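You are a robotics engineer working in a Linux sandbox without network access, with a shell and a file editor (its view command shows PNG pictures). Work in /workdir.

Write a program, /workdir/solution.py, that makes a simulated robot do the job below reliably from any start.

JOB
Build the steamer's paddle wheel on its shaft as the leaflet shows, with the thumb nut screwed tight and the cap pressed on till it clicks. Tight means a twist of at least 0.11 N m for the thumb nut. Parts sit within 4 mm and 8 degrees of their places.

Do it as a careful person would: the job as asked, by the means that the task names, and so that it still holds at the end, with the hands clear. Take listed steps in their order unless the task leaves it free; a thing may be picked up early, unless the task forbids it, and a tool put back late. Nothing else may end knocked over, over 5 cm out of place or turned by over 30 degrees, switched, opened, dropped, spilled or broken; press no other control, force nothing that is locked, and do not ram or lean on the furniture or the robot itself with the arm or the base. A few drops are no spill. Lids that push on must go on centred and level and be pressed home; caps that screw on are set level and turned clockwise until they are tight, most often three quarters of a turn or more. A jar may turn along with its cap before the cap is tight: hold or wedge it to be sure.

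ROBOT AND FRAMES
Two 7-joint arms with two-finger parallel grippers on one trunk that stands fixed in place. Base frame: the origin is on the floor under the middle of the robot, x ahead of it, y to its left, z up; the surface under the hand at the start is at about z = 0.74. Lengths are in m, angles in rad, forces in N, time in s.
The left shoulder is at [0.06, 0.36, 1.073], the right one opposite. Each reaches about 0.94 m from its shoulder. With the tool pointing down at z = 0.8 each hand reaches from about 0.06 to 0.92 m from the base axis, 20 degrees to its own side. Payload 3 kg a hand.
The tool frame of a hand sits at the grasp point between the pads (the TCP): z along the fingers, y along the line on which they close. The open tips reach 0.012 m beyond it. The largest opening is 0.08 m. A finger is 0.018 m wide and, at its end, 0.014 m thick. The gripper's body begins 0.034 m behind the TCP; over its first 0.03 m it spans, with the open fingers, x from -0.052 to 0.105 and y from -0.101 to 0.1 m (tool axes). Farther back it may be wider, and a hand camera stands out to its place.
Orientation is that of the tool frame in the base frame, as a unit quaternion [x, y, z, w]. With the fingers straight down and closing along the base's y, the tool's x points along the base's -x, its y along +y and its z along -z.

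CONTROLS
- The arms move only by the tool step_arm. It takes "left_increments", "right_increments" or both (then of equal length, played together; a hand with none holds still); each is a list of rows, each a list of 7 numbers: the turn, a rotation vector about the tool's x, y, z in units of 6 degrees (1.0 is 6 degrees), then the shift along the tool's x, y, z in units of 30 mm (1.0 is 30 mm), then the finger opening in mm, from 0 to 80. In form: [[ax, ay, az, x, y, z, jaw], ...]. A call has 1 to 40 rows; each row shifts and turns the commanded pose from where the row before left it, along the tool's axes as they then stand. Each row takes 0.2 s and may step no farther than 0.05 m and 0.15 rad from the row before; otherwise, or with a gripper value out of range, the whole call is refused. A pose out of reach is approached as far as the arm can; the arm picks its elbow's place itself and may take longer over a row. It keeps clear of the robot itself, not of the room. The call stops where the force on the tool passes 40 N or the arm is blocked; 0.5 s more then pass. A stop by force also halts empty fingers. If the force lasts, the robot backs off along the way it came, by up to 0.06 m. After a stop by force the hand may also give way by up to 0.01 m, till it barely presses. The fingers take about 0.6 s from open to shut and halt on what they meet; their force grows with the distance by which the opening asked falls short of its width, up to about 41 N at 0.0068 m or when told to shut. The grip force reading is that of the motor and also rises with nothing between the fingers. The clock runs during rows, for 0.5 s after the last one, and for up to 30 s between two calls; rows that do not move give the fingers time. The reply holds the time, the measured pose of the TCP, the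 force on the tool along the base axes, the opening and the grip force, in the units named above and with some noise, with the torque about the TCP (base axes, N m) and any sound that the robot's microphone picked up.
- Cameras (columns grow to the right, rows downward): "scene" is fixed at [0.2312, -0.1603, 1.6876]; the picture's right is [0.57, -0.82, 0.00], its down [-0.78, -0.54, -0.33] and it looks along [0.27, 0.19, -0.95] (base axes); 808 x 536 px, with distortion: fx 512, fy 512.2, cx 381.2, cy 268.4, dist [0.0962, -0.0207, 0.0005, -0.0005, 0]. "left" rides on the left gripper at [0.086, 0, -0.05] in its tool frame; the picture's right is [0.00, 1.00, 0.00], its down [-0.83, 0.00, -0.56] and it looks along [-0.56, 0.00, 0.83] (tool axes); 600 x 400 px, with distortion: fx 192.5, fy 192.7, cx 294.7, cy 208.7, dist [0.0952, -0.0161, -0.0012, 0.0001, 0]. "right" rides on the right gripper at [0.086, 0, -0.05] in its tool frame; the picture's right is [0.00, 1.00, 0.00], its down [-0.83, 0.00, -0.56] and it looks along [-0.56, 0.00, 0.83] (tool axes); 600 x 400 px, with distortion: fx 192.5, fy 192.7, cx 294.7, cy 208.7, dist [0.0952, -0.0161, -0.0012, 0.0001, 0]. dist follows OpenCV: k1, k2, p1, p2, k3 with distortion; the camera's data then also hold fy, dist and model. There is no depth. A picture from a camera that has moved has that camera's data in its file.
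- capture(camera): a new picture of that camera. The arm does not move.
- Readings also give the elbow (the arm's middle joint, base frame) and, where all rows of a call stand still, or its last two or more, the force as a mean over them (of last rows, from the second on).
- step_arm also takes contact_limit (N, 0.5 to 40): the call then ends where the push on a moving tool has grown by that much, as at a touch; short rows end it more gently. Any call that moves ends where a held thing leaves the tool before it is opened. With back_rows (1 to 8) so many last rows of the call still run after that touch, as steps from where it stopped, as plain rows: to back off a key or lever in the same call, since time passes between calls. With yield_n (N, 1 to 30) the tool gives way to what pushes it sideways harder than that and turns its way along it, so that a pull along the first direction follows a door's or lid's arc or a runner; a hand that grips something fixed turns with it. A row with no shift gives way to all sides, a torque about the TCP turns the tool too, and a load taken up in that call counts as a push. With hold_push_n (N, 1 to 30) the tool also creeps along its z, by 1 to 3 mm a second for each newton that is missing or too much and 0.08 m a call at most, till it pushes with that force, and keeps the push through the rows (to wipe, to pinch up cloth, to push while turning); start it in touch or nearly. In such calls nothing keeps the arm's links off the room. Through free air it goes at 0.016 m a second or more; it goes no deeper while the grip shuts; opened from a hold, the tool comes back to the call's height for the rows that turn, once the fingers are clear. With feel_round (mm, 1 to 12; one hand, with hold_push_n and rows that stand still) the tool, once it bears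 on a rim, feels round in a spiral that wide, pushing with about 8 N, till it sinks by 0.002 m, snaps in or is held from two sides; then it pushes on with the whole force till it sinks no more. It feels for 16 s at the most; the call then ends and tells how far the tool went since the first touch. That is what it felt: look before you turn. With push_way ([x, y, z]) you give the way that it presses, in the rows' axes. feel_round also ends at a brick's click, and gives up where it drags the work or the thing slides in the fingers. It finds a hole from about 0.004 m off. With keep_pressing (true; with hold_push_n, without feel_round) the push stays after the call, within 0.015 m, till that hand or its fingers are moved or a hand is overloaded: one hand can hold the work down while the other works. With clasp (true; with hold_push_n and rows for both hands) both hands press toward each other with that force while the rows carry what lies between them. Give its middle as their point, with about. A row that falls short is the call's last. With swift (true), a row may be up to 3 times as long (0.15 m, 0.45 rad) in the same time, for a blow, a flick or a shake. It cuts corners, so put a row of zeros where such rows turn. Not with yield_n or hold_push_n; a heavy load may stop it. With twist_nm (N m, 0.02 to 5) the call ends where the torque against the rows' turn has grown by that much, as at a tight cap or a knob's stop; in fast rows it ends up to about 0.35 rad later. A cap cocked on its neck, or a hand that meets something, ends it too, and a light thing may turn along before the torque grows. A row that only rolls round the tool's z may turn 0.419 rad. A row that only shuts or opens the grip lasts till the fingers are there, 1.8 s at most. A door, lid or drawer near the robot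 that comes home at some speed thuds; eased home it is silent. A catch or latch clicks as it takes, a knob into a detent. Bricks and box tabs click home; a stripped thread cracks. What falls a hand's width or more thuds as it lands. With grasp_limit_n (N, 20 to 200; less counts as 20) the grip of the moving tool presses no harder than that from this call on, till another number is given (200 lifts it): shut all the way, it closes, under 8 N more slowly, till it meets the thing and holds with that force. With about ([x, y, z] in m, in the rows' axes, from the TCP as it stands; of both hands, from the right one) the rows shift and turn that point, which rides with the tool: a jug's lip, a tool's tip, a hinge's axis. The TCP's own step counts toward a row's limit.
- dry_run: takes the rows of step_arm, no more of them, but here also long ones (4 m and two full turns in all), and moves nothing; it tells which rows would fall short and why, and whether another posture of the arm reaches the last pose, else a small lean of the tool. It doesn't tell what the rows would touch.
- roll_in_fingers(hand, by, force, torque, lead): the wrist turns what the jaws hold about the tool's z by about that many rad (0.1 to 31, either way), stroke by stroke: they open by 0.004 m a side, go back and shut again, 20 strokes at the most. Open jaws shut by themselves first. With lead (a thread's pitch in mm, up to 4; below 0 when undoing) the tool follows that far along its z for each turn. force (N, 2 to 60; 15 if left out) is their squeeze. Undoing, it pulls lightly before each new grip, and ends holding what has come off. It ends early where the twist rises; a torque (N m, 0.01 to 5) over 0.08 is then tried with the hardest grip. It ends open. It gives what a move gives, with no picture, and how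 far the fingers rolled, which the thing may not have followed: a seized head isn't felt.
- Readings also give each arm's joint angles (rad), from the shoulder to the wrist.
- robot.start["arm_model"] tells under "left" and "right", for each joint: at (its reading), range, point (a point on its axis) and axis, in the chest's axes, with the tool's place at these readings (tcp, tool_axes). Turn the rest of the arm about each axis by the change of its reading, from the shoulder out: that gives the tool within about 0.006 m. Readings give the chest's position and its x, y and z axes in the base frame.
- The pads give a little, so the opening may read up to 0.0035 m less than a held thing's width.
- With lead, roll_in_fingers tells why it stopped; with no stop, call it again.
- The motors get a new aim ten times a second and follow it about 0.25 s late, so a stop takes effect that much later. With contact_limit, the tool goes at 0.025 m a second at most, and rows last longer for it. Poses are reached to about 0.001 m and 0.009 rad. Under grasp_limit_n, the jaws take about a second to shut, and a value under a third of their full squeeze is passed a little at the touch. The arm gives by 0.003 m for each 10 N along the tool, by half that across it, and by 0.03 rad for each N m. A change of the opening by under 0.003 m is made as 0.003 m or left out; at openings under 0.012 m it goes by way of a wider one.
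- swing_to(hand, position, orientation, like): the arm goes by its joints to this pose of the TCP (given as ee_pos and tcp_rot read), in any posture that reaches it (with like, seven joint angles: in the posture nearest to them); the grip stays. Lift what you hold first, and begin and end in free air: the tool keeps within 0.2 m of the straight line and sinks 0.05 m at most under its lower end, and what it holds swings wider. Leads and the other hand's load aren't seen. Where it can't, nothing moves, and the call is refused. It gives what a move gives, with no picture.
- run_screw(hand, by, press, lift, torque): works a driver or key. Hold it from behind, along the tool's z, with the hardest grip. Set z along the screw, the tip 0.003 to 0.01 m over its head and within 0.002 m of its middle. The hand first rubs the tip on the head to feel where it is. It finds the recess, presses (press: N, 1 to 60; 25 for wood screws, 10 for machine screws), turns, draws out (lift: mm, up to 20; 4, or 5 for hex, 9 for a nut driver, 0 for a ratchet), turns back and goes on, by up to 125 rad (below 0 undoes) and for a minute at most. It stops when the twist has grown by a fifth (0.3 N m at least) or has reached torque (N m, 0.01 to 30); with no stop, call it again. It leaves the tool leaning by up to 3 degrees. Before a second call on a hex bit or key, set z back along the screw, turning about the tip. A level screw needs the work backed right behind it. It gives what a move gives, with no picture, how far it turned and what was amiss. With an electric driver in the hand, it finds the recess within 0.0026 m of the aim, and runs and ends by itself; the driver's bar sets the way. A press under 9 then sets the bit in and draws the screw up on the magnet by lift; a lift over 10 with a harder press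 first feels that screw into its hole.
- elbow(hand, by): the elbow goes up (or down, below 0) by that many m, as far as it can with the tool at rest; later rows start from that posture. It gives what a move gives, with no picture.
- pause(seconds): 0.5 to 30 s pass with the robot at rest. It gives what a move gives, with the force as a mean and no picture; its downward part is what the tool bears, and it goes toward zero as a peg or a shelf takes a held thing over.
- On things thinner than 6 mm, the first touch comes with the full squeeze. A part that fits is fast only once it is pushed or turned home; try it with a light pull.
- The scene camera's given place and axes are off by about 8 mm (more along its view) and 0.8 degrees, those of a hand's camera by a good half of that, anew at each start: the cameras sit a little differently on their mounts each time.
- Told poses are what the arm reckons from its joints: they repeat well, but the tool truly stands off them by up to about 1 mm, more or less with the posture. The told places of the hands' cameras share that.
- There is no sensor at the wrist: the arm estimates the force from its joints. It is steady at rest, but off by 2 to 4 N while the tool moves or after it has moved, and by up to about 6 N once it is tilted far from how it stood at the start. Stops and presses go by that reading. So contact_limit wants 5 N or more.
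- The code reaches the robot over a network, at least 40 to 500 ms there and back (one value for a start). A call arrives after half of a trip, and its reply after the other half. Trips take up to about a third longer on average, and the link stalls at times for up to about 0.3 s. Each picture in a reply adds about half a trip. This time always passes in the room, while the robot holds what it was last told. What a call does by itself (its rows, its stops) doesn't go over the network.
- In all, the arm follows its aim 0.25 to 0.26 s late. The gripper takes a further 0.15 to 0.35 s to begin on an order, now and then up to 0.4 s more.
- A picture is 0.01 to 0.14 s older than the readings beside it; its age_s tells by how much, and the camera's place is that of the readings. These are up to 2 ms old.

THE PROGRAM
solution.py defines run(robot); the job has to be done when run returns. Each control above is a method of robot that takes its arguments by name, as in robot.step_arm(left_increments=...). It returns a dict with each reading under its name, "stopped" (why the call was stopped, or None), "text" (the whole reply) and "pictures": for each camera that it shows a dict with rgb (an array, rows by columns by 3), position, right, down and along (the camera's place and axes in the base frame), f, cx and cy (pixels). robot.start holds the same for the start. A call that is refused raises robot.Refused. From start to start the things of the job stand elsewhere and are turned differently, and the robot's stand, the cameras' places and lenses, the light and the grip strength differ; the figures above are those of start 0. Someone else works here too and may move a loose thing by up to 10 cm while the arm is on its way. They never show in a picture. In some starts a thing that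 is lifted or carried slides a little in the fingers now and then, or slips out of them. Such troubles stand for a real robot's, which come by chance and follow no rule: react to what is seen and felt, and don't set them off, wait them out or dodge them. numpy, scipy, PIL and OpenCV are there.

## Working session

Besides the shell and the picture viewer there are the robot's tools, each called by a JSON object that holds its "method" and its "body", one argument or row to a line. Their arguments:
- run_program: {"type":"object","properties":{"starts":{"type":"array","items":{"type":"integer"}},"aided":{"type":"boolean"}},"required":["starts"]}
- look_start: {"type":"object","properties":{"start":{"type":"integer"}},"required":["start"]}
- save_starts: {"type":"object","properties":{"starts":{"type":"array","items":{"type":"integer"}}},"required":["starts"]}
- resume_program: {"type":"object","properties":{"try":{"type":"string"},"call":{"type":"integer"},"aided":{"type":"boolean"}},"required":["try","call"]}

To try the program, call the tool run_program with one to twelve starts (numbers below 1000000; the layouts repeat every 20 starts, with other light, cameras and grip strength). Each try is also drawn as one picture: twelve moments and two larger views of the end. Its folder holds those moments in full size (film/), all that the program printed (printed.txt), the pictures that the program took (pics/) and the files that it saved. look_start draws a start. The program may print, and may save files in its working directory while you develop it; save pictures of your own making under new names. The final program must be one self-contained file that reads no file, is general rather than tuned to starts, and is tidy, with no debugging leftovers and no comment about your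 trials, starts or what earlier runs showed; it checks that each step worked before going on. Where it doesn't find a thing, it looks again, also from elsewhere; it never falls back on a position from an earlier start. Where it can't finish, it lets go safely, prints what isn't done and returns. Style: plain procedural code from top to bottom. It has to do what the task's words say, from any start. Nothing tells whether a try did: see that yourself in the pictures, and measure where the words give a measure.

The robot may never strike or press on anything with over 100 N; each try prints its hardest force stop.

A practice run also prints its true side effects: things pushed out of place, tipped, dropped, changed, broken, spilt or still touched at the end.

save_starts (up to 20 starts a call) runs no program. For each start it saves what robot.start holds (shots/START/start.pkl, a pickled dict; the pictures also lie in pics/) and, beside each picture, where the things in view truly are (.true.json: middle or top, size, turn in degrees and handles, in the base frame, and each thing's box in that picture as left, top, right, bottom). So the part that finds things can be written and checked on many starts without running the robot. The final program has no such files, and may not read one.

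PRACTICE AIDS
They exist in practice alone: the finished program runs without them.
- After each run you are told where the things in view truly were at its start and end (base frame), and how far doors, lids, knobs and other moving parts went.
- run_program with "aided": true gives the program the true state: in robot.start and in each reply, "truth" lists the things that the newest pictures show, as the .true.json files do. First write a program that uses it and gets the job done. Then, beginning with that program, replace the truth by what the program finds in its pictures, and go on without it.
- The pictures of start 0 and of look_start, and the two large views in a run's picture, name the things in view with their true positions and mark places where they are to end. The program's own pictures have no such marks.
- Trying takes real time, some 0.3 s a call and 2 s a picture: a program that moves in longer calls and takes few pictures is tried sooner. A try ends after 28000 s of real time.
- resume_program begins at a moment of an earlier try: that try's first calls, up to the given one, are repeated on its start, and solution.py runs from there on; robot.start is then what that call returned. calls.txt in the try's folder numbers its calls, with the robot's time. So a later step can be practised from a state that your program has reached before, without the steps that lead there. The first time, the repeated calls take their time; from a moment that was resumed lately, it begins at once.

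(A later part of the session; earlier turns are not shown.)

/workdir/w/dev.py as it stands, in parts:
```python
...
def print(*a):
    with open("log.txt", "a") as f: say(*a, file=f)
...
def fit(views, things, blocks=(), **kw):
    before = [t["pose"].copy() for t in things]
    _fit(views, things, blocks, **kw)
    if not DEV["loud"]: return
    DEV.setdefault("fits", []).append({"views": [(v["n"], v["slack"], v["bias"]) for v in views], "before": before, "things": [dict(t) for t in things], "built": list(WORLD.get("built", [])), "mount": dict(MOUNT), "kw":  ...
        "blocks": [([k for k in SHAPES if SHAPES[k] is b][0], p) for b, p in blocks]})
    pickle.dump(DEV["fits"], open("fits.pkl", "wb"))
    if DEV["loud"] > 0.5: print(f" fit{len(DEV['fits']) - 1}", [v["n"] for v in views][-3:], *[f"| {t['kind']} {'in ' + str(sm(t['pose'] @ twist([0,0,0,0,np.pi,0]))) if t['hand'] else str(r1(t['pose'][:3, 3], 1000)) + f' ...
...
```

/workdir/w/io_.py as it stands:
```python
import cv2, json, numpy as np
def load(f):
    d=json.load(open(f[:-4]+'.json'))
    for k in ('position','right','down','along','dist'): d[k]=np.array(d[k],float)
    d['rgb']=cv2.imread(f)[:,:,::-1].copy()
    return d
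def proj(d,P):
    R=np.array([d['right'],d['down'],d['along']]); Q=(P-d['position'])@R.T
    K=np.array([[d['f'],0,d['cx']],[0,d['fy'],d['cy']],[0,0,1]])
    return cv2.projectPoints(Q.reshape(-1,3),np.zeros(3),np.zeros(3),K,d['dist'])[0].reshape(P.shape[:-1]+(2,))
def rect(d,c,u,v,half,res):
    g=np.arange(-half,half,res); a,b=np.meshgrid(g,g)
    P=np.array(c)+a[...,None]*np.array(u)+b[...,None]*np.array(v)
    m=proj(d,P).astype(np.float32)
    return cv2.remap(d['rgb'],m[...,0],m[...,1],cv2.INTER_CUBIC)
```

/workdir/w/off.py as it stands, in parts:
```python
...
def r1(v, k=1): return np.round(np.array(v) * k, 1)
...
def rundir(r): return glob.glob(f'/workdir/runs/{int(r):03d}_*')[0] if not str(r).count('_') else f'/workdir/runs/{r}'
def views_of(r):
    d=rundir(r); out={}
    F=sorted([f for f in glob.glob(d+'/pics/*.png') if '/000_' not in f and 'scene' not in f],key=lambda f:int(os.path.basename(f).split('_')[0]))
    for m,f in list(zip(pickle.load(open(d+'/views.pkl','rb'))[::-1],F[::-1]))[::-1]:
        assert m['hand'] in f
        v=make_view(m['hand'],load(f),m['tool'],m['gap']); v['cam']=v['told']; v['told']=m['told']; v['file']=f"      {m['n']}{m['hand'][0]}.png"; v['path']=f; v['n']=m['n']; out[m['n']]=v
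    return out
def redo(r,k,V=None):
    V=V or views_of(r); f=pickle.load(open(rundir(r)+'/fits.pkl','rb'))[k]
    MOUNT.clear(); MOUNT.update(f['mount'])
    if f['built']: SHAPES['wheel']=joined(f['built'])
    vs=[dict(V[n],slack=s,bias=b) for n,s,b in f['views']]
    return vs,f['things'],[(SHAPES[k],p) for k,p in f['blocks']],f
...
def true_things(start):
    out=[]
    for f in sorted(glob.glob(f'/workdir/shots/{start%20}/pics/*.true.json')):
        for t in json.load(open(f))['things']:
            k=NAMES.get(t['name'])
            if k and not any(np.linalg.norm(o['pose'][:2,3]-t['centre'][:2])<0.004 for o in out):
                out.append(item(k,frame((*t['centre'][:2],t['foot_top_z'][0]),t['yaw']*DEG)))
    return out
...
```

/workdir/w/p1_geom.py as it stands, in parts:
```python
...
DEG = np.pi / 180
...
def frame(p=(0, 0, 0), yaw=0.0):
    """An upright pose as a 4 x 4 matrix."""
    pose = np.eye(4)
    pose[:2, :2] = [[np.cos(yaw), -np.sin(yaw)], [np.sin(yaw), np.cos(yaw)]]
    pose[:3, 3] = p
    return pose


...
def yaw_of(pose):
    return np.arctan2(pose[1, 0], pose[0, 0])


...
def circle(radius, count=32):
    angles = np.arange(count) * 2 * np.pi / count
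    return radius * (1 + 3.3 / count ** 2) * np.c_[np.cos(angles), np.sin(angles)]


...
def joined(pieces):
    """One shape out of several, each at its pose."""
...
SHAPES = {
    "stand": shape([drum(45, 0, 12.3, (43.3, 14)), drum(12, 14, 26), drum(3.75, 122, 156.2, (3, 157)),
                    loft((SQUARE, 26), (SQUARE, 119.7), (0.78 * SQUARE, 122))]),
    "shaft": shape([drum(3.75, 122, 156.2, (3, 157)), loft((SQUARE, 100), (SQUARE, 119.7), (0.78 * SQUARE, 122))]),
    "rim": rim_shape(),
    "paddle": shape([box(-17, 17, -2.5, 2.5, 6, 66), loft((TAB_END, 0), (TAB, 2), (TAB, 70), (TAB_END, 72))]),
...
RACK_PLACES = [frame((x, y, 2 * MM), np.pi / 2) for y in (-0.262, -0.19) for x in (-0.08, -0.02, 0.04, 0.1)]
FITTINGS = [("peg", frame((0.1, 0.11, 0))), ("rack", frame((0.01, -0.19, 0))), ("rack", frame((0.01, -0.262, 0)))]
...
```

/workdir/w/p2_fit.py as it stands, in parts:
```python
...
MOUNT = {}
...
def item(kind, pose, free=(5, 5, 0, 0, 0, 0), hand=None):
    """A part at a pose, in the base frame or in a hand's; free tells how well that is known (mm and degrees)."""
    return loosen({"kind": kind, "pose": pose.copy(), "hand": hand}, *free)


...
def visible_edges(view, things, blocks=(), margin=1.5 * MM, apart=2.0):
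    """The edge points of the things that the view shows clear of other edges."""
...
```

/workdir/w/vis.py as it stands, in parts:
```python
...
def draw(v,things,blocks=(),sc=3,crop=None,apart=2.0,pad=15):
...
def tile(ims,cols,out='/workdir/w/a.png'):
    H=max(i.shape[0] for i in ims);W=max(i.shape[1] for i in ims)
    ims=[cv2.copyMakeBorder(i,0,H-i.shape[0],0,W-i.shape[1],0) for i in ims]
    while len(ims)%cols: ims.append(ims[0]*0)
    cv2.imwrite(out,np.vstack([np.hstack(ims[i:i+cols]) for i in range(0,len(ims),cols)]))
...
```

```bash
cd /workdir/runs; for s in 2 4; do echo "=== $s"; tail -14 022_start$s/log.txt | cut -c1-260; done; cat ../w/off.py ../w/t34.py
```

```text
=== 2
 fit35 [22, 25, 28] | cap [ 425.6 -164.9  749.3] y-0.0 d[ 0.1  0.4  0.3  0.   0.  -0. ] m0.98 n258
 fit36 [22, 25, 28] | cap [ 425.7 -164.9  749.3] y-0.0 d[ 0.  -0.   0.3  0.   0.  -0. ] m0.95 n258
 fit37 [22, 25, 28] | cap [470.8  -7.7 749.1] y0.0 d[ 0.8 -0.4  0.1 -0.   0.   0. ] m0.40 n24
 fit38 [22, 25, 28] | cap [471.3  -7.2 749. ] y0.0 d[ 0.4  0.5  0.  -0.   0.  -0. ] m0.51 n30
 fit39 [22, 25, 28] | cap [671.  252.6 749. ] y0.0 d[ 0.5 -0.7  0.   0.  -0.   0. ] m0.18 n166
 fit40 [22, 25, 28] | cap [671.1 252.4 749. ] y0.0 d[ 0.1 -0.2  0.   0.  -0.   0. ] m0.24 n166
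== saved stock at call 28 t32
  grasp rim right 0.4 [97.4  0. ]
 fit41 [33] | rim [378.4 129.9 750.2] y29.9 d[-0.1 -0.4  1.2 -0.   0.  -0. ] m0.93 n2426
#35 t67 step_arm r {'contact_limit': 8} p[377.7 130.  770.4] F[-0.6  1.3  1.6] Tz-0.09 gap36.7 gf0 
 fit42 [33, 36] | rim [378.3 130.  750.2] y29.9 d[-0.1  0.1 -0.  -0.   0.   0. ] m0.92 n4844
 fit43 [42] | wheel [454.  -45.9 750.5] y72.2 d[ 0.2 -0.6  0.3 -0.   0.  -1.7] m0.55 n253 | rim in [-0.2 -0.  20.   0.3  0.3 67.6] d[ 0.1  0.2 -0.2 -0.2 -0.  -0.1] m0.93 n2334
STOP Setback('the stand is not where it was')
== saved stop at call 42 t73
=== 4
 fit41 [22, 25, 28] | cap [719.  -13.7 749. ] y-0.0 d[-0.  0.  0. -0.  0. -0.] m0.00 n0
 fit42 [22, 25, 28] | cap [719.  -13.7 749. ] y-0.0 d[-0.  0.  0. -0.  0. -0.] m0.00 n0
== saved stock at call 28 t38
  move wheel right [-28.1  11.6   0. ] 0.0
 fit43 [33] | wheel [743.7 -42.9 749.3] y8.9 d[-0.  -0.1  0.3 -0.  -0.  -1. ] m0.61 n405
#34 t74 step_arm r {'contact_limit': 8} p[743.5 -43.2 896.1] F[0.8 1.7 0.6] Tz-0.06 gap21.5 gf0 
 fit44 [42] | wheel [715.5 -30.1 749.9] y7.5 d[-0.5 -0.4  0.6 -0.  -0.   0.1] m0.70 n410
  grasp rim left 0.3 [288.1   0. ]
 fit45 [47] | rim [735.2 170.3 750.5] y-4.4 d[-0.   1.3  1.5  0.   0.  -0. ] m0.78 n2375
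#49 t96 step_arm l {'contact_limit': 8} p[735.3 170.3 770.9] F[ 0.8 -1.2  0.8] Tz0.13 gap36.6 gf0 
 fit46 [47, 50] | rim [735.3 170.4 750.6] y-4.4 d[ 0.1  0.1  0.2  0.   0.  -0. ] m0.78 n4649
 fit47 [56] | wheel [714.  -30.1 751. ] y12.1 d[ 0.4 -0.8  0.4  0.  -0.   0.1] m0.60 n252 | rim in [  0.2   0.1  20.3  -0.1   0.1 -67.2] d[ 0.   0.2  0.  -0.   0.  -0.1] m0.92 n2282
STOP Setback('the stand is not where it was')
== saved stop at call 56 t104
"""offline access to a run"""
import sys,os,glob,pickle,time,json; sys.path.insert(0,'/workdir/w')
for _f in sorted(glob.glob('/workdir/w/p[0-9]_*.py')): exec(open(_f).read())
from io_ import load
DEV={}
def note(*a): pass
def r1(v, k=1): return np.round(np.array(v) * k, 1)
_s=open('/workdir/w/vis.py').read(); exec(_s[_s.index('def draw('):])
def rundir(r): return glob.glob(f'/workdir/runs/{int(r):03d}_*')[0] if not str(r).count('_') else f'/workdir/runs/{r}'
def views_of(r):
    d=rundir(r); out={}
    F=sorted([f for f in glob.glob(d+'/pics/*.png') if '/000_' not in f and 'scene' not in f],key=lambda f:int(os.path.basename(f).split('_')[0]))
    for m,f in list(zip(pickle.load(open(d+'/views.pkl','rb'))[::-1],F[::-1]))[::-1]:
        assert m['hand'] in f
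        v=make_view(m['hand'],load(f),m['tool'],m['gap']); v['cam']=v['told']; v['told']=m['told']; v['file']=f"      {m['n']}{m['hand'][0]}.png"; v['path']=f; v['n']=m['n']; out[m['n']]=v
    return out
def redo(r,k,V=None):
    V=V or views_of(r); f=pickle.load(open(rundir(r)+'/fits.pkl','rb'))[k]
    MOUNT.clear(); MOUNT.update(f['mount'])
    if f['built']: SHAPES['wheel']=joined(f['built'])
    vs=[dict(V[n],slack=s,bias=b) for n,s,b in f['views']]
    return vs,f['things'],[(SHAPES[k],p) for k,p in f['blocks']],f
def mounts(): return [sm(EYE@MOUNT[h]@inv(EYE)) for h in HANDS if h in MOUNT]
NAMES = {'wheel shaft stand': 'stand', 'wheel rim': 'rim', 'spacer sleeve': 'sleeve', 'paddle board': 'paddle',
         'belt pulley': 'pulley', 'thrust collar': 'collar', 'thumb nut': 'nut', 'shaft cap': 'cap'}
def true_things(start):
    out=[]
    for f in sorted(glob.glob(f'/workdir/shots/{start%20}/pics/*.true.json')):
        for t in json.load(open(f))['things']:
            k=NAMES.get(t['name'])
            if k and not any(np.linalg.norm(o['pose'][:2,3]-t['centre'][:2])<0.004 for o in out):
                out.append(item(k,frame((*t['centre'][:2],t['foot_top_z'][0]),t['yaw']*DEG)))
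    return out
def probe_views(d):
    out=[]
    for f in sorted(glob.glob(f'/workdir/runs/{d}/pics/*.png')):
        if '/000_' in f: continue
        hand=f.split('_')[-1][:-4]; v=make_view(hand,load(f)); v['tool']=v['told']@inv(EYE); v['file']=f; out.append(v)
    return out
from off import *
V=views_of(sys.argv[1]); ns=[n for n in V if int(sys.argv[2])<=n<=int(sys.argv[3])]
ims=[]
for n in ns:
    im=V[n]['rgb'][:,:,::-1]; g=min(2.5,220/np.percentile(im,99)); im=np.clip(im*max(g,1),0,255).astype(np.uint8)
    if len(sys.argv)>5: im=cv2.resize(im[60:360,150:450],None,fx=1.5,fy=1.5,interpolation=cv2.INTER_CUBIC)
    im=im.copy(); cv2.putText(im,str(n),(4,18),0,.6,(255,255,0),2); ims.append(im)
tile(ims,int(sys.argv[4]))
```

```bash
cd /workdir/runs; for s in 7 12 16 19; do echo "=== $s"; tail -22 022_start$s/log.txt | cut -c1-240; done
```

```text
=== 7
 fit63 [113] | paddle [ 609.8 -243.4  751.9] y89.8 d[-0.1 -0.5 -0.1 -0.   0.  -1.6] m0.83 n199
#115 t148 step_arm r {'contact_limit': 8} p[ 609.9 -243.2  815. ] F[0.7 0.3 1.2] Tz0.04 gap16.5 gf0 
 fit64 [113, 116] | paddle [ 609.9 -243.4  751.9] y-90.2 d[-0.1  0.1 -0.  -0.   0.  -0. ] m0.79 n497
 fit65 [122] | wheel [461.9   2.  749.8] y10.2 d[-0.2 -0.1 -0.2  0.   0.   0.1] m0.77 n1733 | paddle in [ 19.    0.   60.2  28.2  -0.  177.5] d[-0.1  0.   0.1  0.1 -0.1  0.2] m0.98 n231
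 fit66 [122, 124] | wheel [461.9   2.  749.9] y10.2 d[-0.  -0.   0.1  0.   0.  -0. ] m0.75 n3379 | paddle in [ 18.9   0.1  60.3  28.2  -0.  177.4] d[-0.1 -0.  -0.   0.   0.   0.1] m0.96 n469
#126 t161 step_arm r {'contact_limit': 7} p[489.6  42.2 840. ] F[-1.5  0.3  1.4] Tz-0.03 gap4.4 gf42 
  lowered paddle 27.0 of 26.8
 fit67 [129] | wheel [461.6   2.  749.8] y10.2 d[-0.2  0.1 -0.1 -0.   0.  -0. ] m0.74 n1934 | paddle [489.2  41.3 775.8] y55.1 d[-0.1  0.  -0.  -0.1  0.3 -0.1] m0.90 n213
  on wheel [ 0.  -0.2  0.1 -0.1  0.3 -0. ] 89.6
== saved 4 at call 129 t164
  grasp paddle right 0.2 [89.9 18. ]
 fit68 [133] | paddle [ 610.2 -171.7  751.8] y89.7 d[ 0.6  0.2 -0.1  0.   0.  -1.8] m0.89 n211
#135 t171 step_arm r {'contact_limit': 8} p[ 610.  -171.7  815.6] F[-1.2  0.5  2.3] Tz-0.02 gap16.5 gf0 
 fit69 [133, 136] | paddle [ 610.1 -171.5  751.8] y-90.3 d[-0.2 -0.  -0.1 -0.  -0.   0.1] m0.87 n507
 fit70 [142] | wheel [461.9   1.9 749.5] y9.9 d[ 0.3  0.9 -0.4  0.   0.  -0.3] m0.79 n1808 | paddle in [  19.    -0.    61.   -27.7    0.1 -177.8] d[-0.3 -0.  -0.3 -0.   0.  -0.3] m0.91 n228
 fit71 [142, 144] | wheel [461.8   1.9 749.6] y9.9 d[-0.1  0.   0.2  0.   0.  -0. ] m0.78 n3487 | paddle in [  18.3   -0.    61.4  -27.6    0.1 -177.9] d[-0.8 -0.  -0.2 -0.   0.   0. ] m0.87 n461
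#146 t185 step_arm r {'contact_limit': 7} p[470.5 -46.6 840.9] F[-0.1  0.4 -0.1] Tz-0.06 gap4.4 gf41 
  lowered paddle 27.2 of 26.8
 fit72 [149] | wheel [461.7   2.1 749.6] y10.0 d[-0.1  0.2 -0.1  0.  -0.   0.1] m0.79 n1914 | paddle [470.  -44.9 804.5] y-79.6 d[-0.5  0.  -0.1 -0.  -0.   0.5] m0.44 n245
  on wheel [-0.3  0.  29.  -0.  -0.   0.4] 44.2
STOP Setback('the paddle does not sit in its place')
== saved stop at call 149 t187
=== 12
 fit101 [272, 274] | wheel [633.4  68.  750.3] y-136.4 d[-0.3  0.4  0.   0.   0.   0. ] m0.80 n2214 | rim in [ -0.1  -0.   19.5   0.2   0.1 112.5] d[-0. -0. -0. -0.  0.  0.] m0.93 n4669
#276 t446 step_arm r {'contact_limit': 7} p[633.7  68.3 874.2] F[-0.1  0.6  1.6] Tz0.05 gap25.0 gf34 
  lowered rim 104.4 of 105.0
 fit102 [279] | wheel [633.9  67.8 750.2] y-136.2 d[-0.3  0.4 -0.1  0.   0.   0.2] m0.79 n993 | rim [633.9  67.9 842.5] y-46.2 d[ 0.4  0.3 -0.7 -0.1 -0.1  0.2] m0.86 n2218
  on wheel [-0.   0.1  0.4 -0.1 -0.1 -0.1] 86.0
== saved 10 at call 279 t449
  grasp pulley right 0.2 [89.2  0. ]
 fit103 [283] | pulley [390.8 -22.5 749.6] y18.6 d[ 0.7  0.9 -0.7  0.   0.  -0.2] m0.76 n293
#285 t459 step_arm r {'contact_limit': 8} p[391.  -22.5 764.8] F[-1.1  0.2  1.5] Tz0.10 gap55.9 gf0 
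 fit104 [283, 286] | pulley [391.2 -22.  749.7] y18.1 d[ 0.6  0.3 -0.5 -0.   0.  -0.4] m0.71 n704
 fit105 [292] | wheel [634.   68.1 750.5] y-136.1 d[-0.3 -0.2  0.2  0.  -0.   0. ] m0.86 n2649 | pulley in [-1.  -0.  15.   0.3  0.4 71.4] d[ 0.   0.1 -0.5 -0.5  0.2 -0. ] m0.87 n347
 fit106 [292, 294] | wheel [633.9  68.2 750.4] y-136.1 d[ 0.  -0.1 -0.1  0.  -0.  -0. ] m0.86 n5371 | pulley in [-1.  -0.  15.1  0.5  0.4 71.5] d[ 0.   0.  -0.1 -0.1 -0.1 -0. ] m0.88 n686
#296 t478 step_arm r {'contact_limit': 7} p[633.8  68.4 876.6] F[-3.3  1.4  3.4] Tz0.12 gap43.0 gf33 
  lowered pulley 111.1 of 110.5
 fit107 [299] | wheel [633.8  67.9 750.3] y-136.2 d[ 0.2  0.1 -0.   0.   0.  -0. ] m0.86 n2890 | pulley [633.5  68.4 859.6] y45.0 d[-0.2  0.4 -0.8 -0.9  0.3  1.2] m0.82 n222
  on wheel [ 0.1  0.5 -0.7 -0.9  0.3  1.2] 81.7
== saved 11 at call 299 t480
  grasp collar left 1.7 [270.   0.]
 fit108 [305] | collar [ 400.3 -126.3  750.4] y-0.0 d[ 0.4  0.  -0.1 -0.  -0.  -0. ] m0.82 n100
#307 t495 step_arm l {'contact_limit': 8} p[ 400.7 -126.1  769.3] F[-0.1 -0.2  2.1] Tz-0.10 gap33.9 gf0 stopped in row 4 (left hand): the force on the tool changed by as much as w
STOP Setback('the fingers met something at the collar')
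== saved stop at call 307 t495
=== 16
 fit50 [64] | sleeve [593.6  92.5 750.3] y-0.0 d[ 0.2  0.2 -0.2 -0.   0.  -0. ] m0.80 n181
#66 t98 step_arm l {'contact_limit': 8} p[594.1  92.5 800.1] F[ 1.1 -0.9  0.7] Tz0.04 gap33.9 gf0 
 fit51 [64, 67] | sleeve [593.9  92.7 750.1] y-0.0 d[ 0.3  0.1 -0.4 -0.   0.  -0. ] m0.73 n457
 fit52 [73] | wheel [679.2  84.2 750.2] y-0.5 d[-0.4 -0.1 -0.3 -0.   0.  -0. ] m0.82 n1648 | sleeve in [ -0.9  -0.   49.8   0.3  -0.1 -15.1] d[ 0.9 -0.1 -0.6 -0.1 -0.  -0. ] m0.43 n194
 fit53 [73, 75] | wheel [679.3  84.2 749.9] y-0.5 d[ 0.1  0.  -0.3  0.   0.  -0. ] m0.80 n3361 | sleeve in [ -1.8  -0.2  50.9   0.1  -0.  -15.1] d[ 0.8 -0.4 -1.1  0.2  0.1 -0. ] m0.72 n381
#77 t110 step_arm l {'contact_limit': 7} p[679.3  85.8 904. ] F[ 2.  -0.4 -2.1] Tz0.04 gap21.2 gf46 stopped in row 14 (left hand): the force on the tool changed by as much as 
  lowered sleeve 103.1 of 76.0
  TRUTH #79 sleeve held at [680.  87. 962.] off [0.9 1.9 0.3] tilt 3
 fit54 [79] | wheel [679.2  84.4 749.8] y-0.5 d[-0.2  0.1 -0.2  0.   0.   0. ] m0.83 n1622 | sleeve in [ -2.9  -0.   51.2   0.1  -0.2 -15.1] d[ 1.1 -0.1 -0.3 -0.  -0.2  0. ] m0.54 n190
  TRUTH #81 sleeve held at [680.  87. 946.] off [0.5 2.7 0.4] tilt 3
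 fit55 [79, 81] | wheel [679.6  84.3 749.6] y-0.5 d[ 0.4 -0.1 -0.2 -0.   0.  -0. ] m0.82 n3298 | sleeve in [ -4.2  -0.   51.9   0.   -0.7 -15.1] d[ 1.3 -0.4 -0.7  0.  -0.5  0. ] m0.80 n377
#83 t119 step_arm l {'contact_limit': 7} p[679.4  86.9 906.8] F[ 0.9 -1.2 -3.1] Tz0.03 gap21.2 gf45 stopped in row 14 (left hand): the force on the tool changed by as much as 
  lowered sleeve 105.2 of 76.0
  TRUTH #85 sleeve held at [679.  87. 964.] off [0.2 2.8 1.4] tilt 4
 fit56 [85] | wheel [679.1  84.4 749.7] y-0.5 d[-0.4  0.2  0.  -0.   0.  -1.5] m0.84 n1571 | sleeve in [ -5.    0.   52.   -0.   -0.8 -15.1] d[ 0.8 -0.2 -0.1  0.  -0.1  0. ] m0.52 n184
  TRUTH #87 sleeve held at [679.  88. 948.] off [0.6 3.8 1.8] tilt 4
 fit57 [85, 87] | wheel [679.2  84.3 749.8] y-0.6 d[ 0.1 -0.1  0.1 -0.   0.  -0.1] m0.82 n3207 | sleeve in [ -6.3   0.   52.6  -0.1  -1.2 -15.1] d[ 1.3 -0.3 -0.6  0.  -0.4  0. ] m0.79 n367
#89 t127 step_arm l {'contact_limit': 7} p[678.4  88.6 910.7] F[ 2.9 -3.   0.3] Tz0.04 gap21.2 gf45 stopped in row 13 (left hand): the force on the tool changed by as much as 
  lowered sleeve 108.2 of 76.0
STOP Setback('the sleeve does not go on')
== saved stop at call 90 t129
  TRUTH #91 sleeve held at [679.  89. 964.] off [0.3 3.9 2.9] tilt 6
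=== 19
 fit52 [66] | wheel [619.1 115.  750.6] y67.6 d[-0.  -0.2 -0.4  0.   0.   0.1] m0.84 n1666 | sleeve in [ -0.5   0.1  49.8  -0.1  -0.  -59.7] d[ 0.2 -0.1 -0.6  0.1 -0.1  0. ] m0.41 n208
 fit53 [66, 68] | wheel [619.1 115.  750.4] y67.6 d[-0.1  0.1 -0.2  0.   0.  -0. ] m0.83 n3417 | sleeve in [ -1.3   0.4  50.3  -0.5   0.  -59.7] d[ 0.6 -0.5 -0.5  0.3 -0.1 -0. ] m0.86 n413
#70 t138 step_arm l {'contact_limit': 7} p[618.6 115.9 877.2] F[ 2.5 -2.5  0.7] Tz0.05 gap21.6 gf26 
  lowered sleeve 76.4 of 76.0
 fit54 [73] | wheel [619.6 115.6 750.1] y67.6 d[ 0.8 -0.2 -0.4  0.   0.  -0.1] m0.84 n2098 | sleeve [619.1 114.7 793.3] y-7.4 d[ 0.1 -0.3 -1.1  0.7  0.3  0. ] m0.93 n73
  on wheel [-0.3 -0.9 -0.8  0.7  0.3  0.1] 93.3
== saved 1 at call 73 t142
  grasp paddle right 0.2 [88.6 18. ]
 fit55 [79] | paddle [ 669.9 -142.7  751.1] y89.0 d[ 0.7 -0.7  0.1 -0.   0.  -2.6] m0.87 n177
#81 t156 step_arm r {'contact_limit': 8} p[ 669.7 -143.3  814.7] F[-0.3  0.4  0.5] Tz0.04 gap17.1 gf0 
 fit56 [79, 82] | paddle [ 669.9 -143.2  750.8] y-91.4 d[ 0.5 -0.  -0.2  0.   0.  -0.4] m0.81 n436
  TRUTH #88 paddle held at [599.  67. 847.] off [-2.6 -4.2 -0.8] tilt 0
 fit57 [88] | wheel [619.8 114.8 749.9] y67.6 d[-0.6 -0.5  0.9 -0.  -0.  -0. ] m0.80 n1699 | paddle in [ 20.1   0.   60.3  27.4   0.1 177.7] d[ 0.7  0.1 -0.3  0.1  0.3  0.5] m0.91 n209
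  TRUTH #90 paddle held at [600.  67. 832.] off [-1.3 -3.9  0.4] tilt 0
 fit58 [88, 90] | wheel [619.5 114.8 749.9] y67.5 d[-0.1  0.3  0.  -0.   0.  -0. ] m0.81 n3351 | paddle in [ 20.5  -0.   60.1  27.2  -0.  177.6] d[0.4 0.  0.1 0.1 0.2 0.1] m0.88 n420
#92 t174 step_arm r {'contact_limit': 7} p[602.5  71.7 842.4] F[-0.7 -2.7  5.8] Tz0.06 gap4.8 gf26 
  lowered paddle 29.0 of 26.8
  TRUTH #95 paddle at [604.  76. 814.] off [ 2.1  5.8 -1.1] tilt 15
 fit59 [95] | wheel [619.6 114.3 749.8] y69.1 d[-0.4 -0.3 -0.2 -0.   0.   1.5] m0.79 n1725 | paddle [601.6  70.4 802.5] y-107.9 d[-0.1  0.4 -1.5  1.1 -1.   4.6] m0.41 n230
  on wheel [-0.5 -1.1 26.7  1.1 -1.   3.1] 40.7
STOP Setback('the paddle does not sit in its place')
== saved stop at call 95 t177
```

```bash
cd /workdir/w; cat vis.py | sed -n '/def draw(/,$p'; cat > t36.py <<'E'
from off import *
# t36.py run:fit[:view index] ... -> overlays, zoomed
ims=[]
for a in sys.argv[1:]:
    p=a.split(':'); r='022_start'+p[0] if '_' not in p[0] else p[0]
    vs,things,blocks,f=redo(r,int(p[1])); v=vs[int(p[2]) if len(p)>2 else -1]
    im=v['rgb'][:,:,::-1]; g=min(2.5,220/np.percentile(im,99)); im=np.clip(im*max(g,1),0,255).astype(np.uint8)
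    Z=2.5; x0,y0=160,60
    im=cv2.resize(im[y0:y0+280,x0:x0+280],None,fx=Z,fy=Z,interpolation=cv2.INTER_CUBIC)
    e=visible_edges(v,things,blocks)
    for (u,w),o,k in zip(e['uv'],e['outline'],e['owner']):
        if o: cv2.circle(im,(int((u-x0+.5)*Z),int((w-y0+.5)*Z)),1,[(0,255,0),(255,255,0),(255,0,255)][k%3],-1) if k or 1 else 0
    cv2.putText(im,a,(4,18),0,.6,(255,255,0),2); ims.append(im)
tile(ims,min(3,len(ims)))
E
python3 t36.py 2:43 4:47 4:43 16:52 16:53 19:58
```

```text
def draw(v,things,blocks=(),sc=3,crop=None,apart=2.0,pad=15):
    e=visible_edges(v,things,blocks,apart=apart)
    im=v['rgb'][:,:,::-1]; g=min(2.5,220/np.percentile(im,99)); im=np.clip(im*max(g,1),0,255).astype(np.uint8)
    if crop is None:
        if len(e['uv']): crop=np.r_[np.maximum(e['uv'].min(0)-pad,0),e['uv'].max(0)+pad].astype(int)
        else: crop=(0,0,600,400)
    x0,y0,x1,y1=crop
    if sc>50: sc=sc/max(x1-x0,y1-y0)
    im=cv2.resize(im[y0:y1,x0:x1],None,fx=sc,fy=sc,interpolation=cv2.INTER_CUBIC)
    for u in e['uv']:
        cv2.circle(im,tuple(np.round(((u-[x0,y0]+0.5)*sc-0.5)*16).astype(int)),12,(0,255,0),-1,cv2.LINE_AA,4)
    cv2.putText(im,v.get('file','')[-14:-4],(3,14),0,0.5,(255,255,0),1)
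    return im
def tile(ims,cols,out='/workdir/w/a.png'):
    H=max(i.shape[0] for i in ims);W=max(i.shape[1] for i in ims)
    ims=[cv2.copyMakeBorder(i,0,H-i.shape[0],0,W-i.shape[1],0) for i in ims]
    while len(ims)%cols: ims.append(ims[0]*0)
    cv2.imwrite(out,np.vstack([np.hstack(ims[i:i+cols]) for i in range(0,len(ims),cols)]))
def show(t): 
    u=untwist(t['pose']); return f"{t['kind']} {np.round(u[:3]*1000,2)} yaw {yaw_of(t['pose'])/DEG:.2f} tilt {tilt_of(t['pose'])/DEG:.2f} match {t['match']:.2f} n {t['seen']:.0f} doubt {np.round(t['doubt']/np.repeat([MM,DEG],3),2)}"
def sm(T): return np.round(untwist(T)/np.repeat([MM,DEG],3),2)
np.set_printoptions(suppress=True,linewidth=200)
def fitdims(V,T,kind,maker,keys,D,blocks=(),reach=2.0,its=3,refit=None,apart=2.0):
    for it in range(its):
        m0=SHAPES[kind]=maker(D); tree0=cKDTree(np.c_[m0['point'],m0['n1']*1e-2,m0['n2']*1e-2])
        if refit: refit()
        disp=[]
        for k in keys:
            m1=maker(dict(D,**{k:D[k]+0.02}))
            j=cKDTree(np.c_[m1['point'],m1['n1']*1e-2,m1['n2']*1e-2]).query(tree0.data)[1]
            d=(m1['point'][j]-m0['point']); d-=m0['along']*(d*m0['along']).sum(1,keepdims=True)
            d[np.linalg.norm(d,axis=1)>1e-4]=0
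            disp.append(d/0.02)
        tp=cKDTree(m0['point']); A=[];b=[];W=[]
        for vi,v in enumerate(V):
            TT=T[vi] if isinstance(T[0],list) else T
            e=visible_edges(v,TT,blocks,apart=apart)
            if not len(e['uv']): continue
            tg,c,side=find_edges(v,e,reach)
            for n,t in enumerate(TT):
                s=e['owner']==n
                if t['kind']!=kind or not s.any(): continue
                j=tp.query(e['point'][s])[1]; M=inv(camera_of(v))@placed(t,v)
                miss=((tg-e['uv'])*e['normal']).sum(1)[s]-v['bias']*side[s]
                A.append(np.stack([((project(v,apply(M,e['point'][s]+d[j]*0.01))-e['uv'][s])*e['normal'][s]).sum(1)/0.01 for d in disp],1))
                b.append(miss); W.append(e['length'][s]*np.clip((c[s]-2)/8,0,1))
        A=np.vstack(A);b=np.concatenate(b);W=np.concatenate(W); x=np.zeros(len(keys))
        for _ in range(8):
            w=W/(1+((b-A@x)/0.5)**2); H=A.T@(A*w[:,None])+np.eye(len(keys))*4
            x=np.linalg.solve(H,A.T@(w*b))
        for k,d in zip(keys,x): D[k]=round(float(D[k]+d),2)
        print({k:D[k] for k in keys},'mad',np.median(np.abs(b[W>0.5])).round(3))
    SHAPES[kind]=maker(D)
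```

View /workdir/w/a.png

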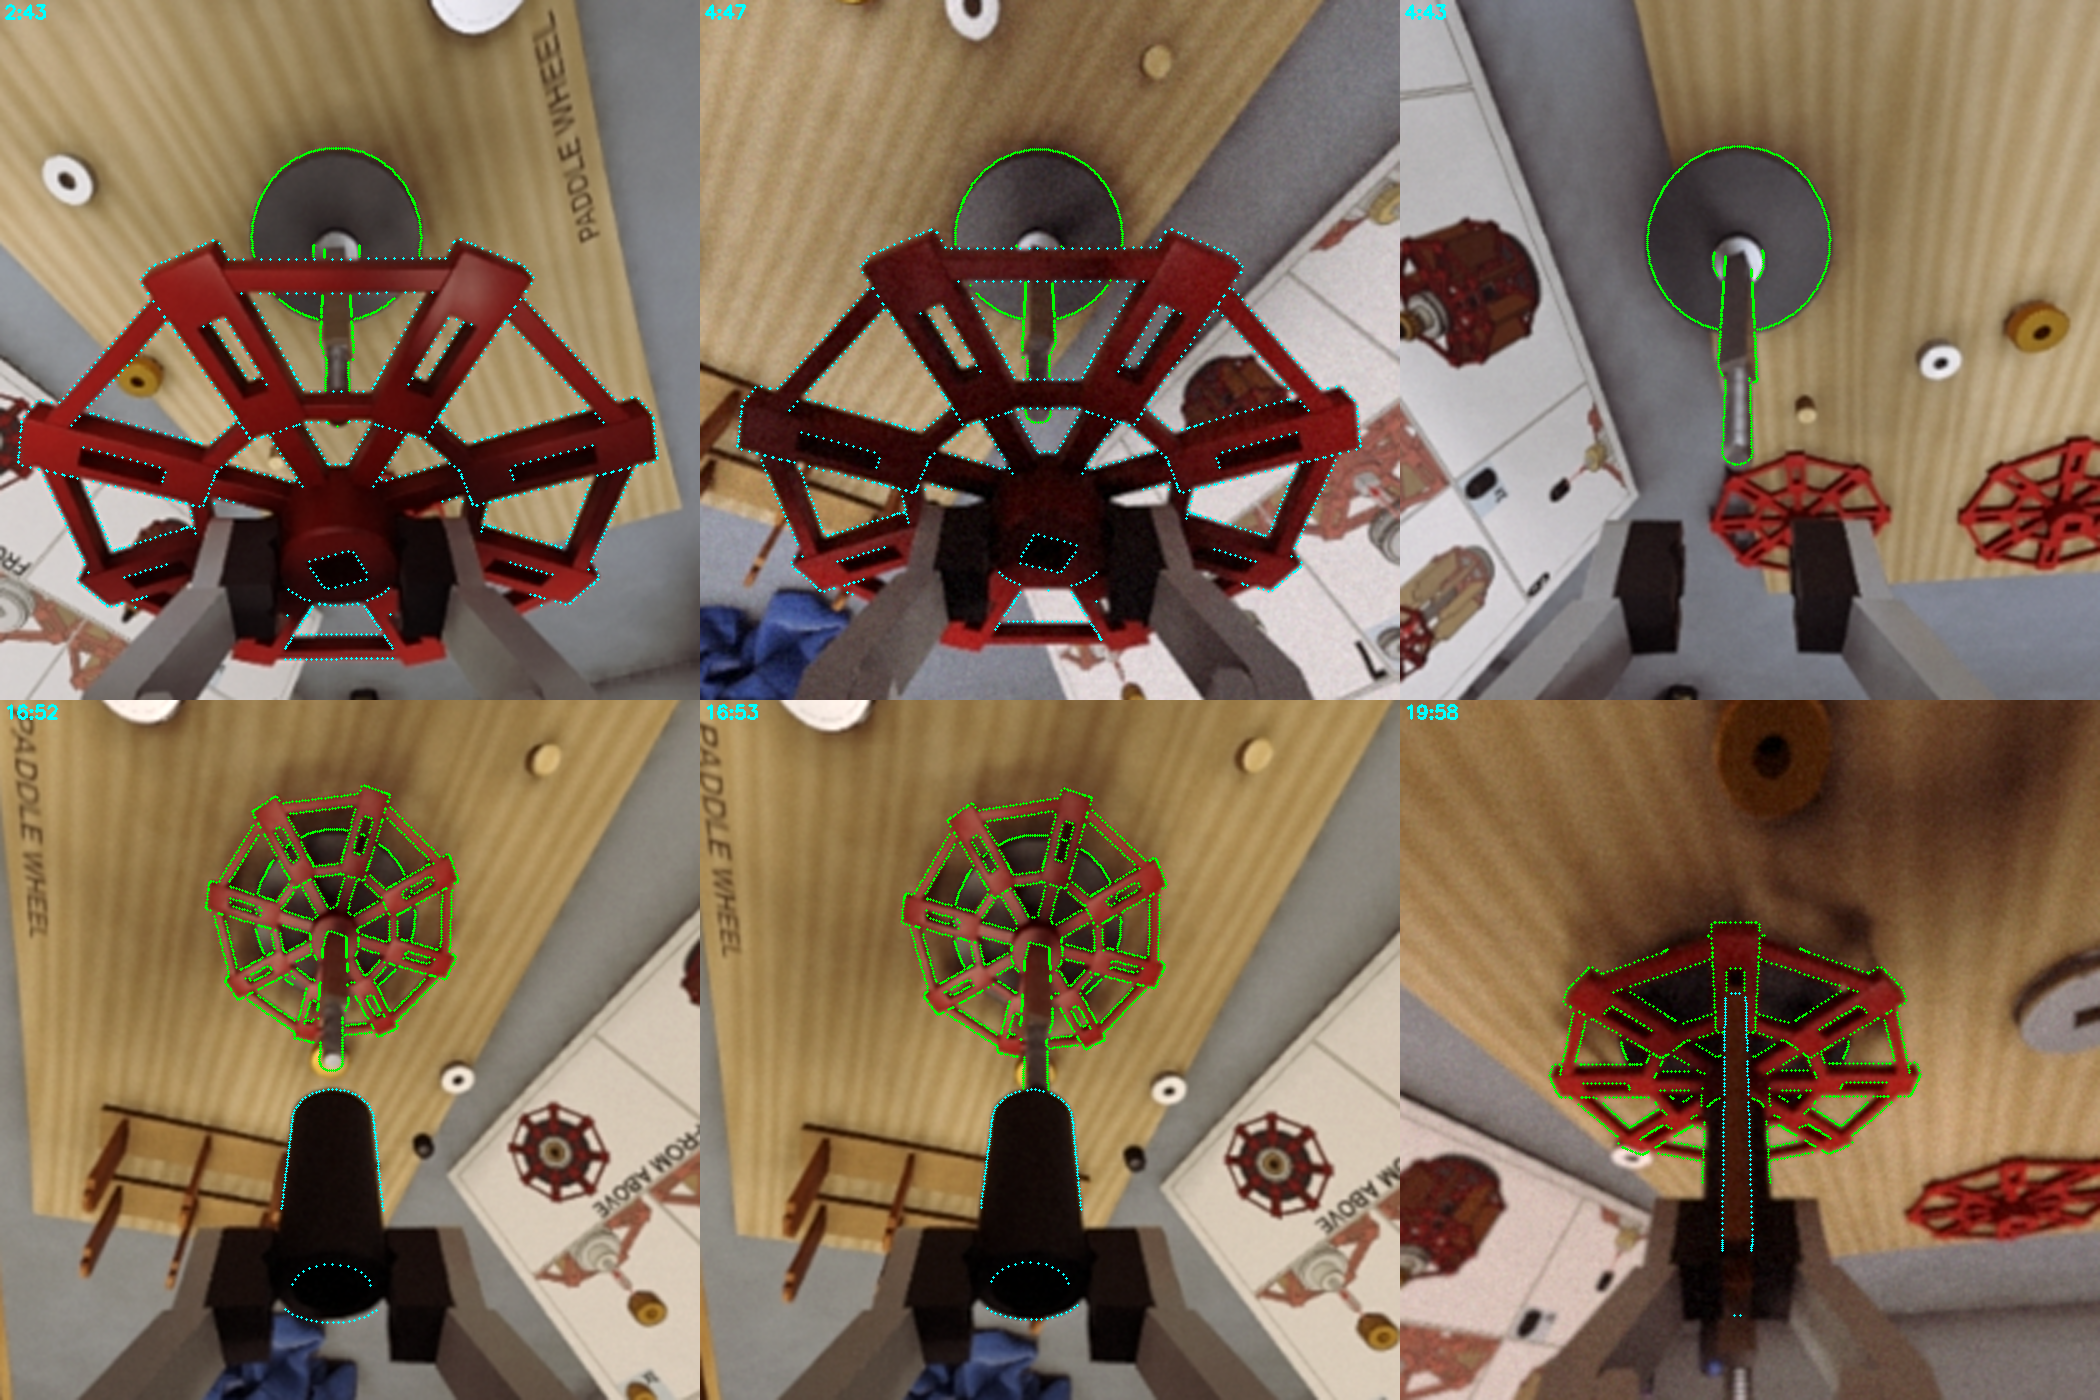

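```bash
cd /workdir/w; grep -h TRUTH ../runs/022_start{12,7,19,2,4}/log.txt | cut -c1-120; cat > t37.py <<'E'
from off import *
for t in true_things(19):
    if t['kind']=='paddle': print(r1(t['pose'][:3,3],1000), r1(yaw_of(t['pose'])/DEG))
for t in true_things(12):
    if t['kind']!='paddle': print(t['kind'],r1(t['pose'][:3,3],1000))
E
python3 t37.py; grep -E "#307" ../runs/022_start12/log.txt; tail -4 ../runs/022_start12/calls.txt | cut -c1-300; ls ../runs/022_start19 ../runs/022_start19/pics | head -60 | tr '\n' ' '; python3 t34.py 022_start19 79 95 3 z
```

```text
  TRUTH #88 paddle held at [599.  67. 847.] off [-2.6 -4.2 -0.8] tilt 0
  TRUTH #90 paddle held at [600.  67. 832.] off [-1.3 -3.9  0.4] tilt 0
  TRUTH #95 paddle at [604.  76. 814.] off [ 2.1  5.8 -1.1] tilt 15
[491. -71. 751.] -92.0
[551. -72. 751.] -92.0
[611. -74. 751.] -92.0
[671. -76. 751.] -92.0
[ 490. -143.  751.] -92.0
[ 550. -144.  751.] -92.0
[ 610. -146.  751.] -92.0
[ 670. -148.  751.] -92.0
stand [638.  55. 749.]
rim [432.  93. 749.]
rim [462. 270. 749.]
sleeve [655. -24. 749.]
pulley [391. -24. 749.]
collar [ 400. -127.  749.]
nut [655. 141. 749.]
cap [547. -37. 749.]
#307 t495 step_arm l {'contact_limit': 8} p[ 400.7 -126.1  769.3] F[-0.1 -0.2  2.1] Tz-0.10 gap33.9 gf0 stopped in row 4 (left hand): the force on the tool changed by as much as w
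305 492.1 s capture
306 493.4 s step_arm
307 495.3 s step_arm
308 495.6 s capture
../runs/022_start19: calls.txt film film.png fits.pkl log.txt pics printed.txt solution.py state_0.pkl state_1.pkl state_stock.pkl state_stop.pkl views.pkl  ../runs/022_start19/pics: 000_left.json 000_left.png 000_right.json 000_right.png 000_scene.json 000_scene.png 003_right.json 003_right.png 007_left.json 007_left.png 013_right.json 013_right.png 017_right.json 017_right.png 021_right.json 021_right.png 027_left.json 027_left.png 031_left.json 031_left.png 035_left.json 035_left.png 039_left.json 039_left.png 043_left.json 043_left.png 050_left.json 050_left.png 053_left.json 053_left.png 058_left.json 058_left.png 060_left.json 060_left.png 067_left.json 067_left.png 072_left.json 072_left.png 076_left.json 076_left.png 083_left.json 083_left.png 085_left.json 085_left.png 
```

View /workdir/w/a.png

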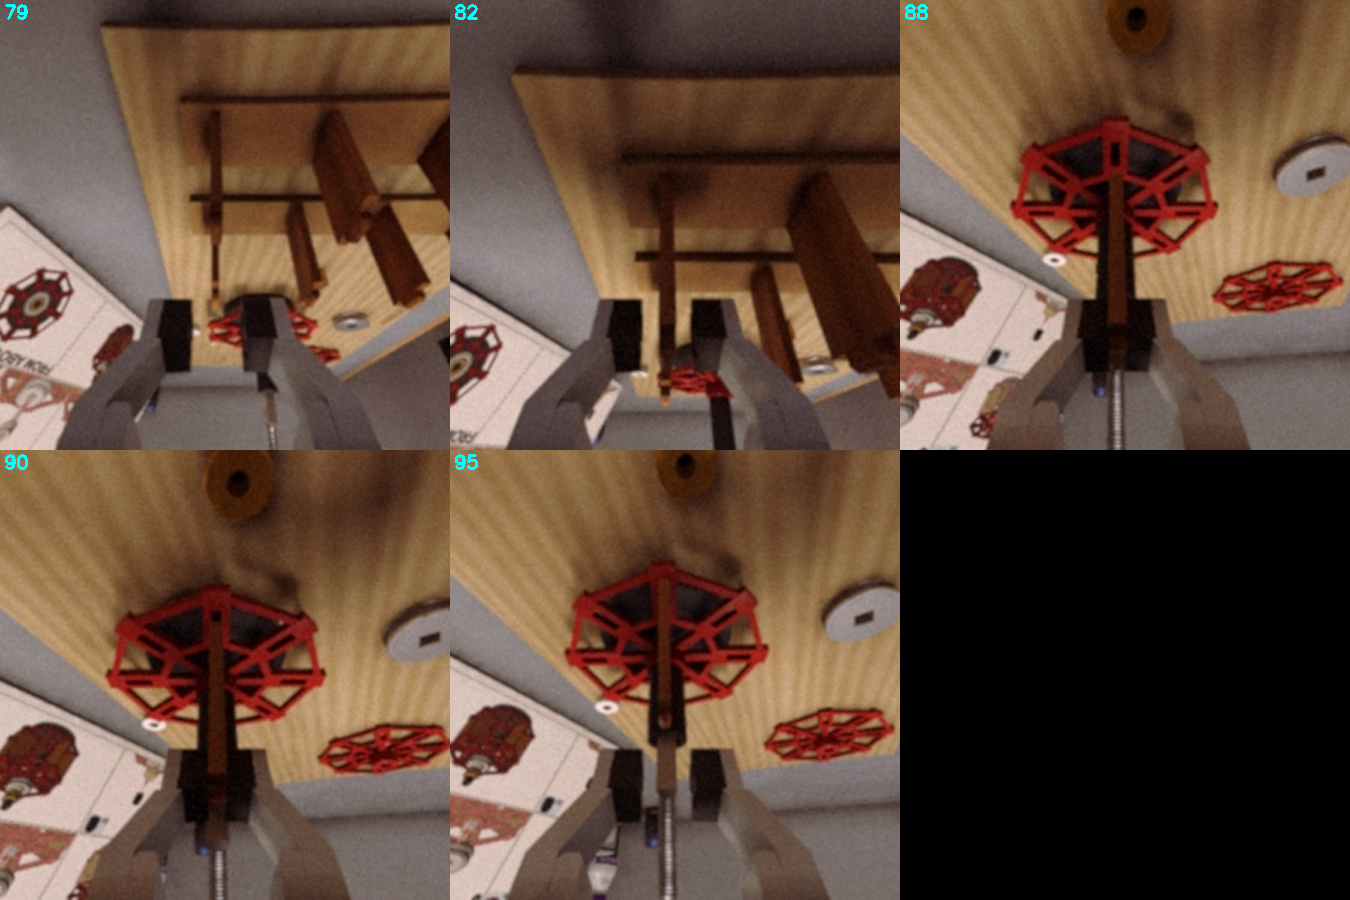

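```bash
cd /workdir/w; cat > t38.py <<'E'
from off import *
ims=[]
for r,st in (('020_start1',1),('022_start7',7),('022_start12',12),('022_start19',19)):
    V=views_of(r); F=pickle.load(open(rundir(r)+'/fits.pkl','rb'))
    arm,mount,world,*_=pickle.load(open(rundir(r)+'/state_stock.pkl','rb'))
    T=[t for t in true_things(st) if t['kind']=='paddle']
    left=list(RACK_PLACES); B=world['board']['pose']
    print(r,'board prior err',r1(np.mean([t['pose'][:3,3] for t in T],0)-np.mean([(B@p)[:3,3] for p in left],0),1000))
    for k,f in enumerate(F):
        if f['things'][0]['kind']=='paddle' and len(f['things'])==1 and len(f['views'])==2:
            vs,things,blocks,_=redo(r,k,V); p=things[0]['pose']
            n=np.argmin([np.linalg.norm((B@q-p)[:3,3]) for q in left]); tr=min(T,key=lambda t:np.linalg.norm((t['pose']-p)[:3,3]))['pose']
            out=[r1((p-tr)[:2,3],1000)]
            blocks=[b for b in blocks if b[0] is not SHAPES['paddle'] and b[0] is not SHAPES['rack']]
            for extra in ([],FITTINGS[1:]):
                SHAPES['kit']=joined([('board',frame())]+extra+[('paddle',q) for q in left])
                kit=item('kit',B,(1.5,1.5,1,0,0,0.3)); vv=[dict(v,slack=np.eye(4),bias=0.) for v in vs]
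                fit(vv,[kit],blocks); out+=[r1((kit['pose']@left[n]-tr)[:3,3],1000),round(kit['match'],2)]
            print(len(left),*out)
            if len(left) in (8,1) and len(ims)<4: ims.append(draw(vv[-1],[kit],blocks,sc=1.6,crop=(0,0,600,400)))
            left.pop(n)
V=views_of('022_start12'); arm,mount,world,*_=pickle.load(open(rundir('022_start12')+'/state_stop.pkl','rb')); MOUNT.update(mount); SHAPES['wheel']=joined(world['built'])
ims=ims[:3]+[draw(V[308],[t for t in world['things'] if t['kind'] in('rack','collar')],sc=1.6,crop=(0,0,600,400))]
tile(ims,2)
E
python3 t38.py
```

```text
020_start1 board prior err [-0.8 -0.3  0.2]
8 [0.6 1.6] [0.6 0.3 1.1] 0.71 [0.5 0.4 1.2] 0.74
7 [0.8 1.6] [0.7 0.2 1.5] 0.74 [0.7 0.2 1.5] 0.77
6 [0.6 0.9] [0.5 0.6 1.2] 0.76 [0.5 0.6 1.3] 0.75
5 [0.6 1.1] [0.4 0.6 1.2] 0.71 [0.4 0.7 1.3] 0.75
4 [ 0.6 -0.8] [ 0.6 -0.1  0.7] 0.77 [ 0.5 -0.1  0.9] 0.78
3 [ 0.5 -0.4] [ 0.5 -0.4  0.8] 0.84 [ 0.4 -0.2  1. ] 0.79
2 [0.6 0.8] [0.7 0.  0.6] 0.83 [0.6 0.2 0.8] 0.71
1 [0.6 0.6] [0.6 1.1 0.5] 0.93 [0.7 0.3 0.9] 0.76
022_start7 board prior err [-0.3  0.3  0.5]
8 [0.  0.1] [ 0.  -0.4  0.8] 0.66 [ 0.  -0.4  0.9] 0.7
7 [-0.   0.3] [-0.1 -0.4  0.7] 0.72 [-0.1 -0.4  0.8] 0.73
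6 [-0.1 -0.4] [-0.2 -0.1  0.7] 0.68 [-0.2 -0.1  0.9] 0.7
5 [ 0.1 -0.5] [ 0.  -0.3  0.7] 0.71 [ 0.  -0.3  0.8] 0.72
022_start12 board prior err [-1.   0.1  0.2]
8 [0.7 0.5] [ 0.7 -0.2  1.1] 0.8 [ 0.7 -0.1  1.2] 0.82
7 [0.8 0.7] [ 0.8 -0.   1.4] 0.83 [0.7 0.1 1.5] 0.82
6 [ 1.  -0.8] [ 0.8 -0.1  1.2] 0.83 [0.8 0.  1.3] 0.82
5 [0.6 0.1] [ 0.6 -0.   1.3] 0.85 [0.5 0.1 1.4] 0.86
4 [ 0.9 -0.3] [ 0.9 -0.3  1.4] 0.8 [ 0.9 -0.1  1.5] 0.79
3 [0.6 0.1] [ 0.6 -0.4  1.3] 0.87 [ 0.6 -0.1  1.5] 0.82
2 [ 0.8 -0.1] [ 0.8 -0.2  1. ] 0.77 [ 0.9 -0.1  1.2] 0.73
1 [ 0.6 -0.1] [0.7 0.8 0.7] 0.94 [0.6 0.3 1. ] 0.83
022_start19 board prior err [-0.5  0.1  0.3]
8 [-0.1  4.8] [-0.2  0.1  1.3] 0.7 [-0.3  0.   1.4] 0.73
```

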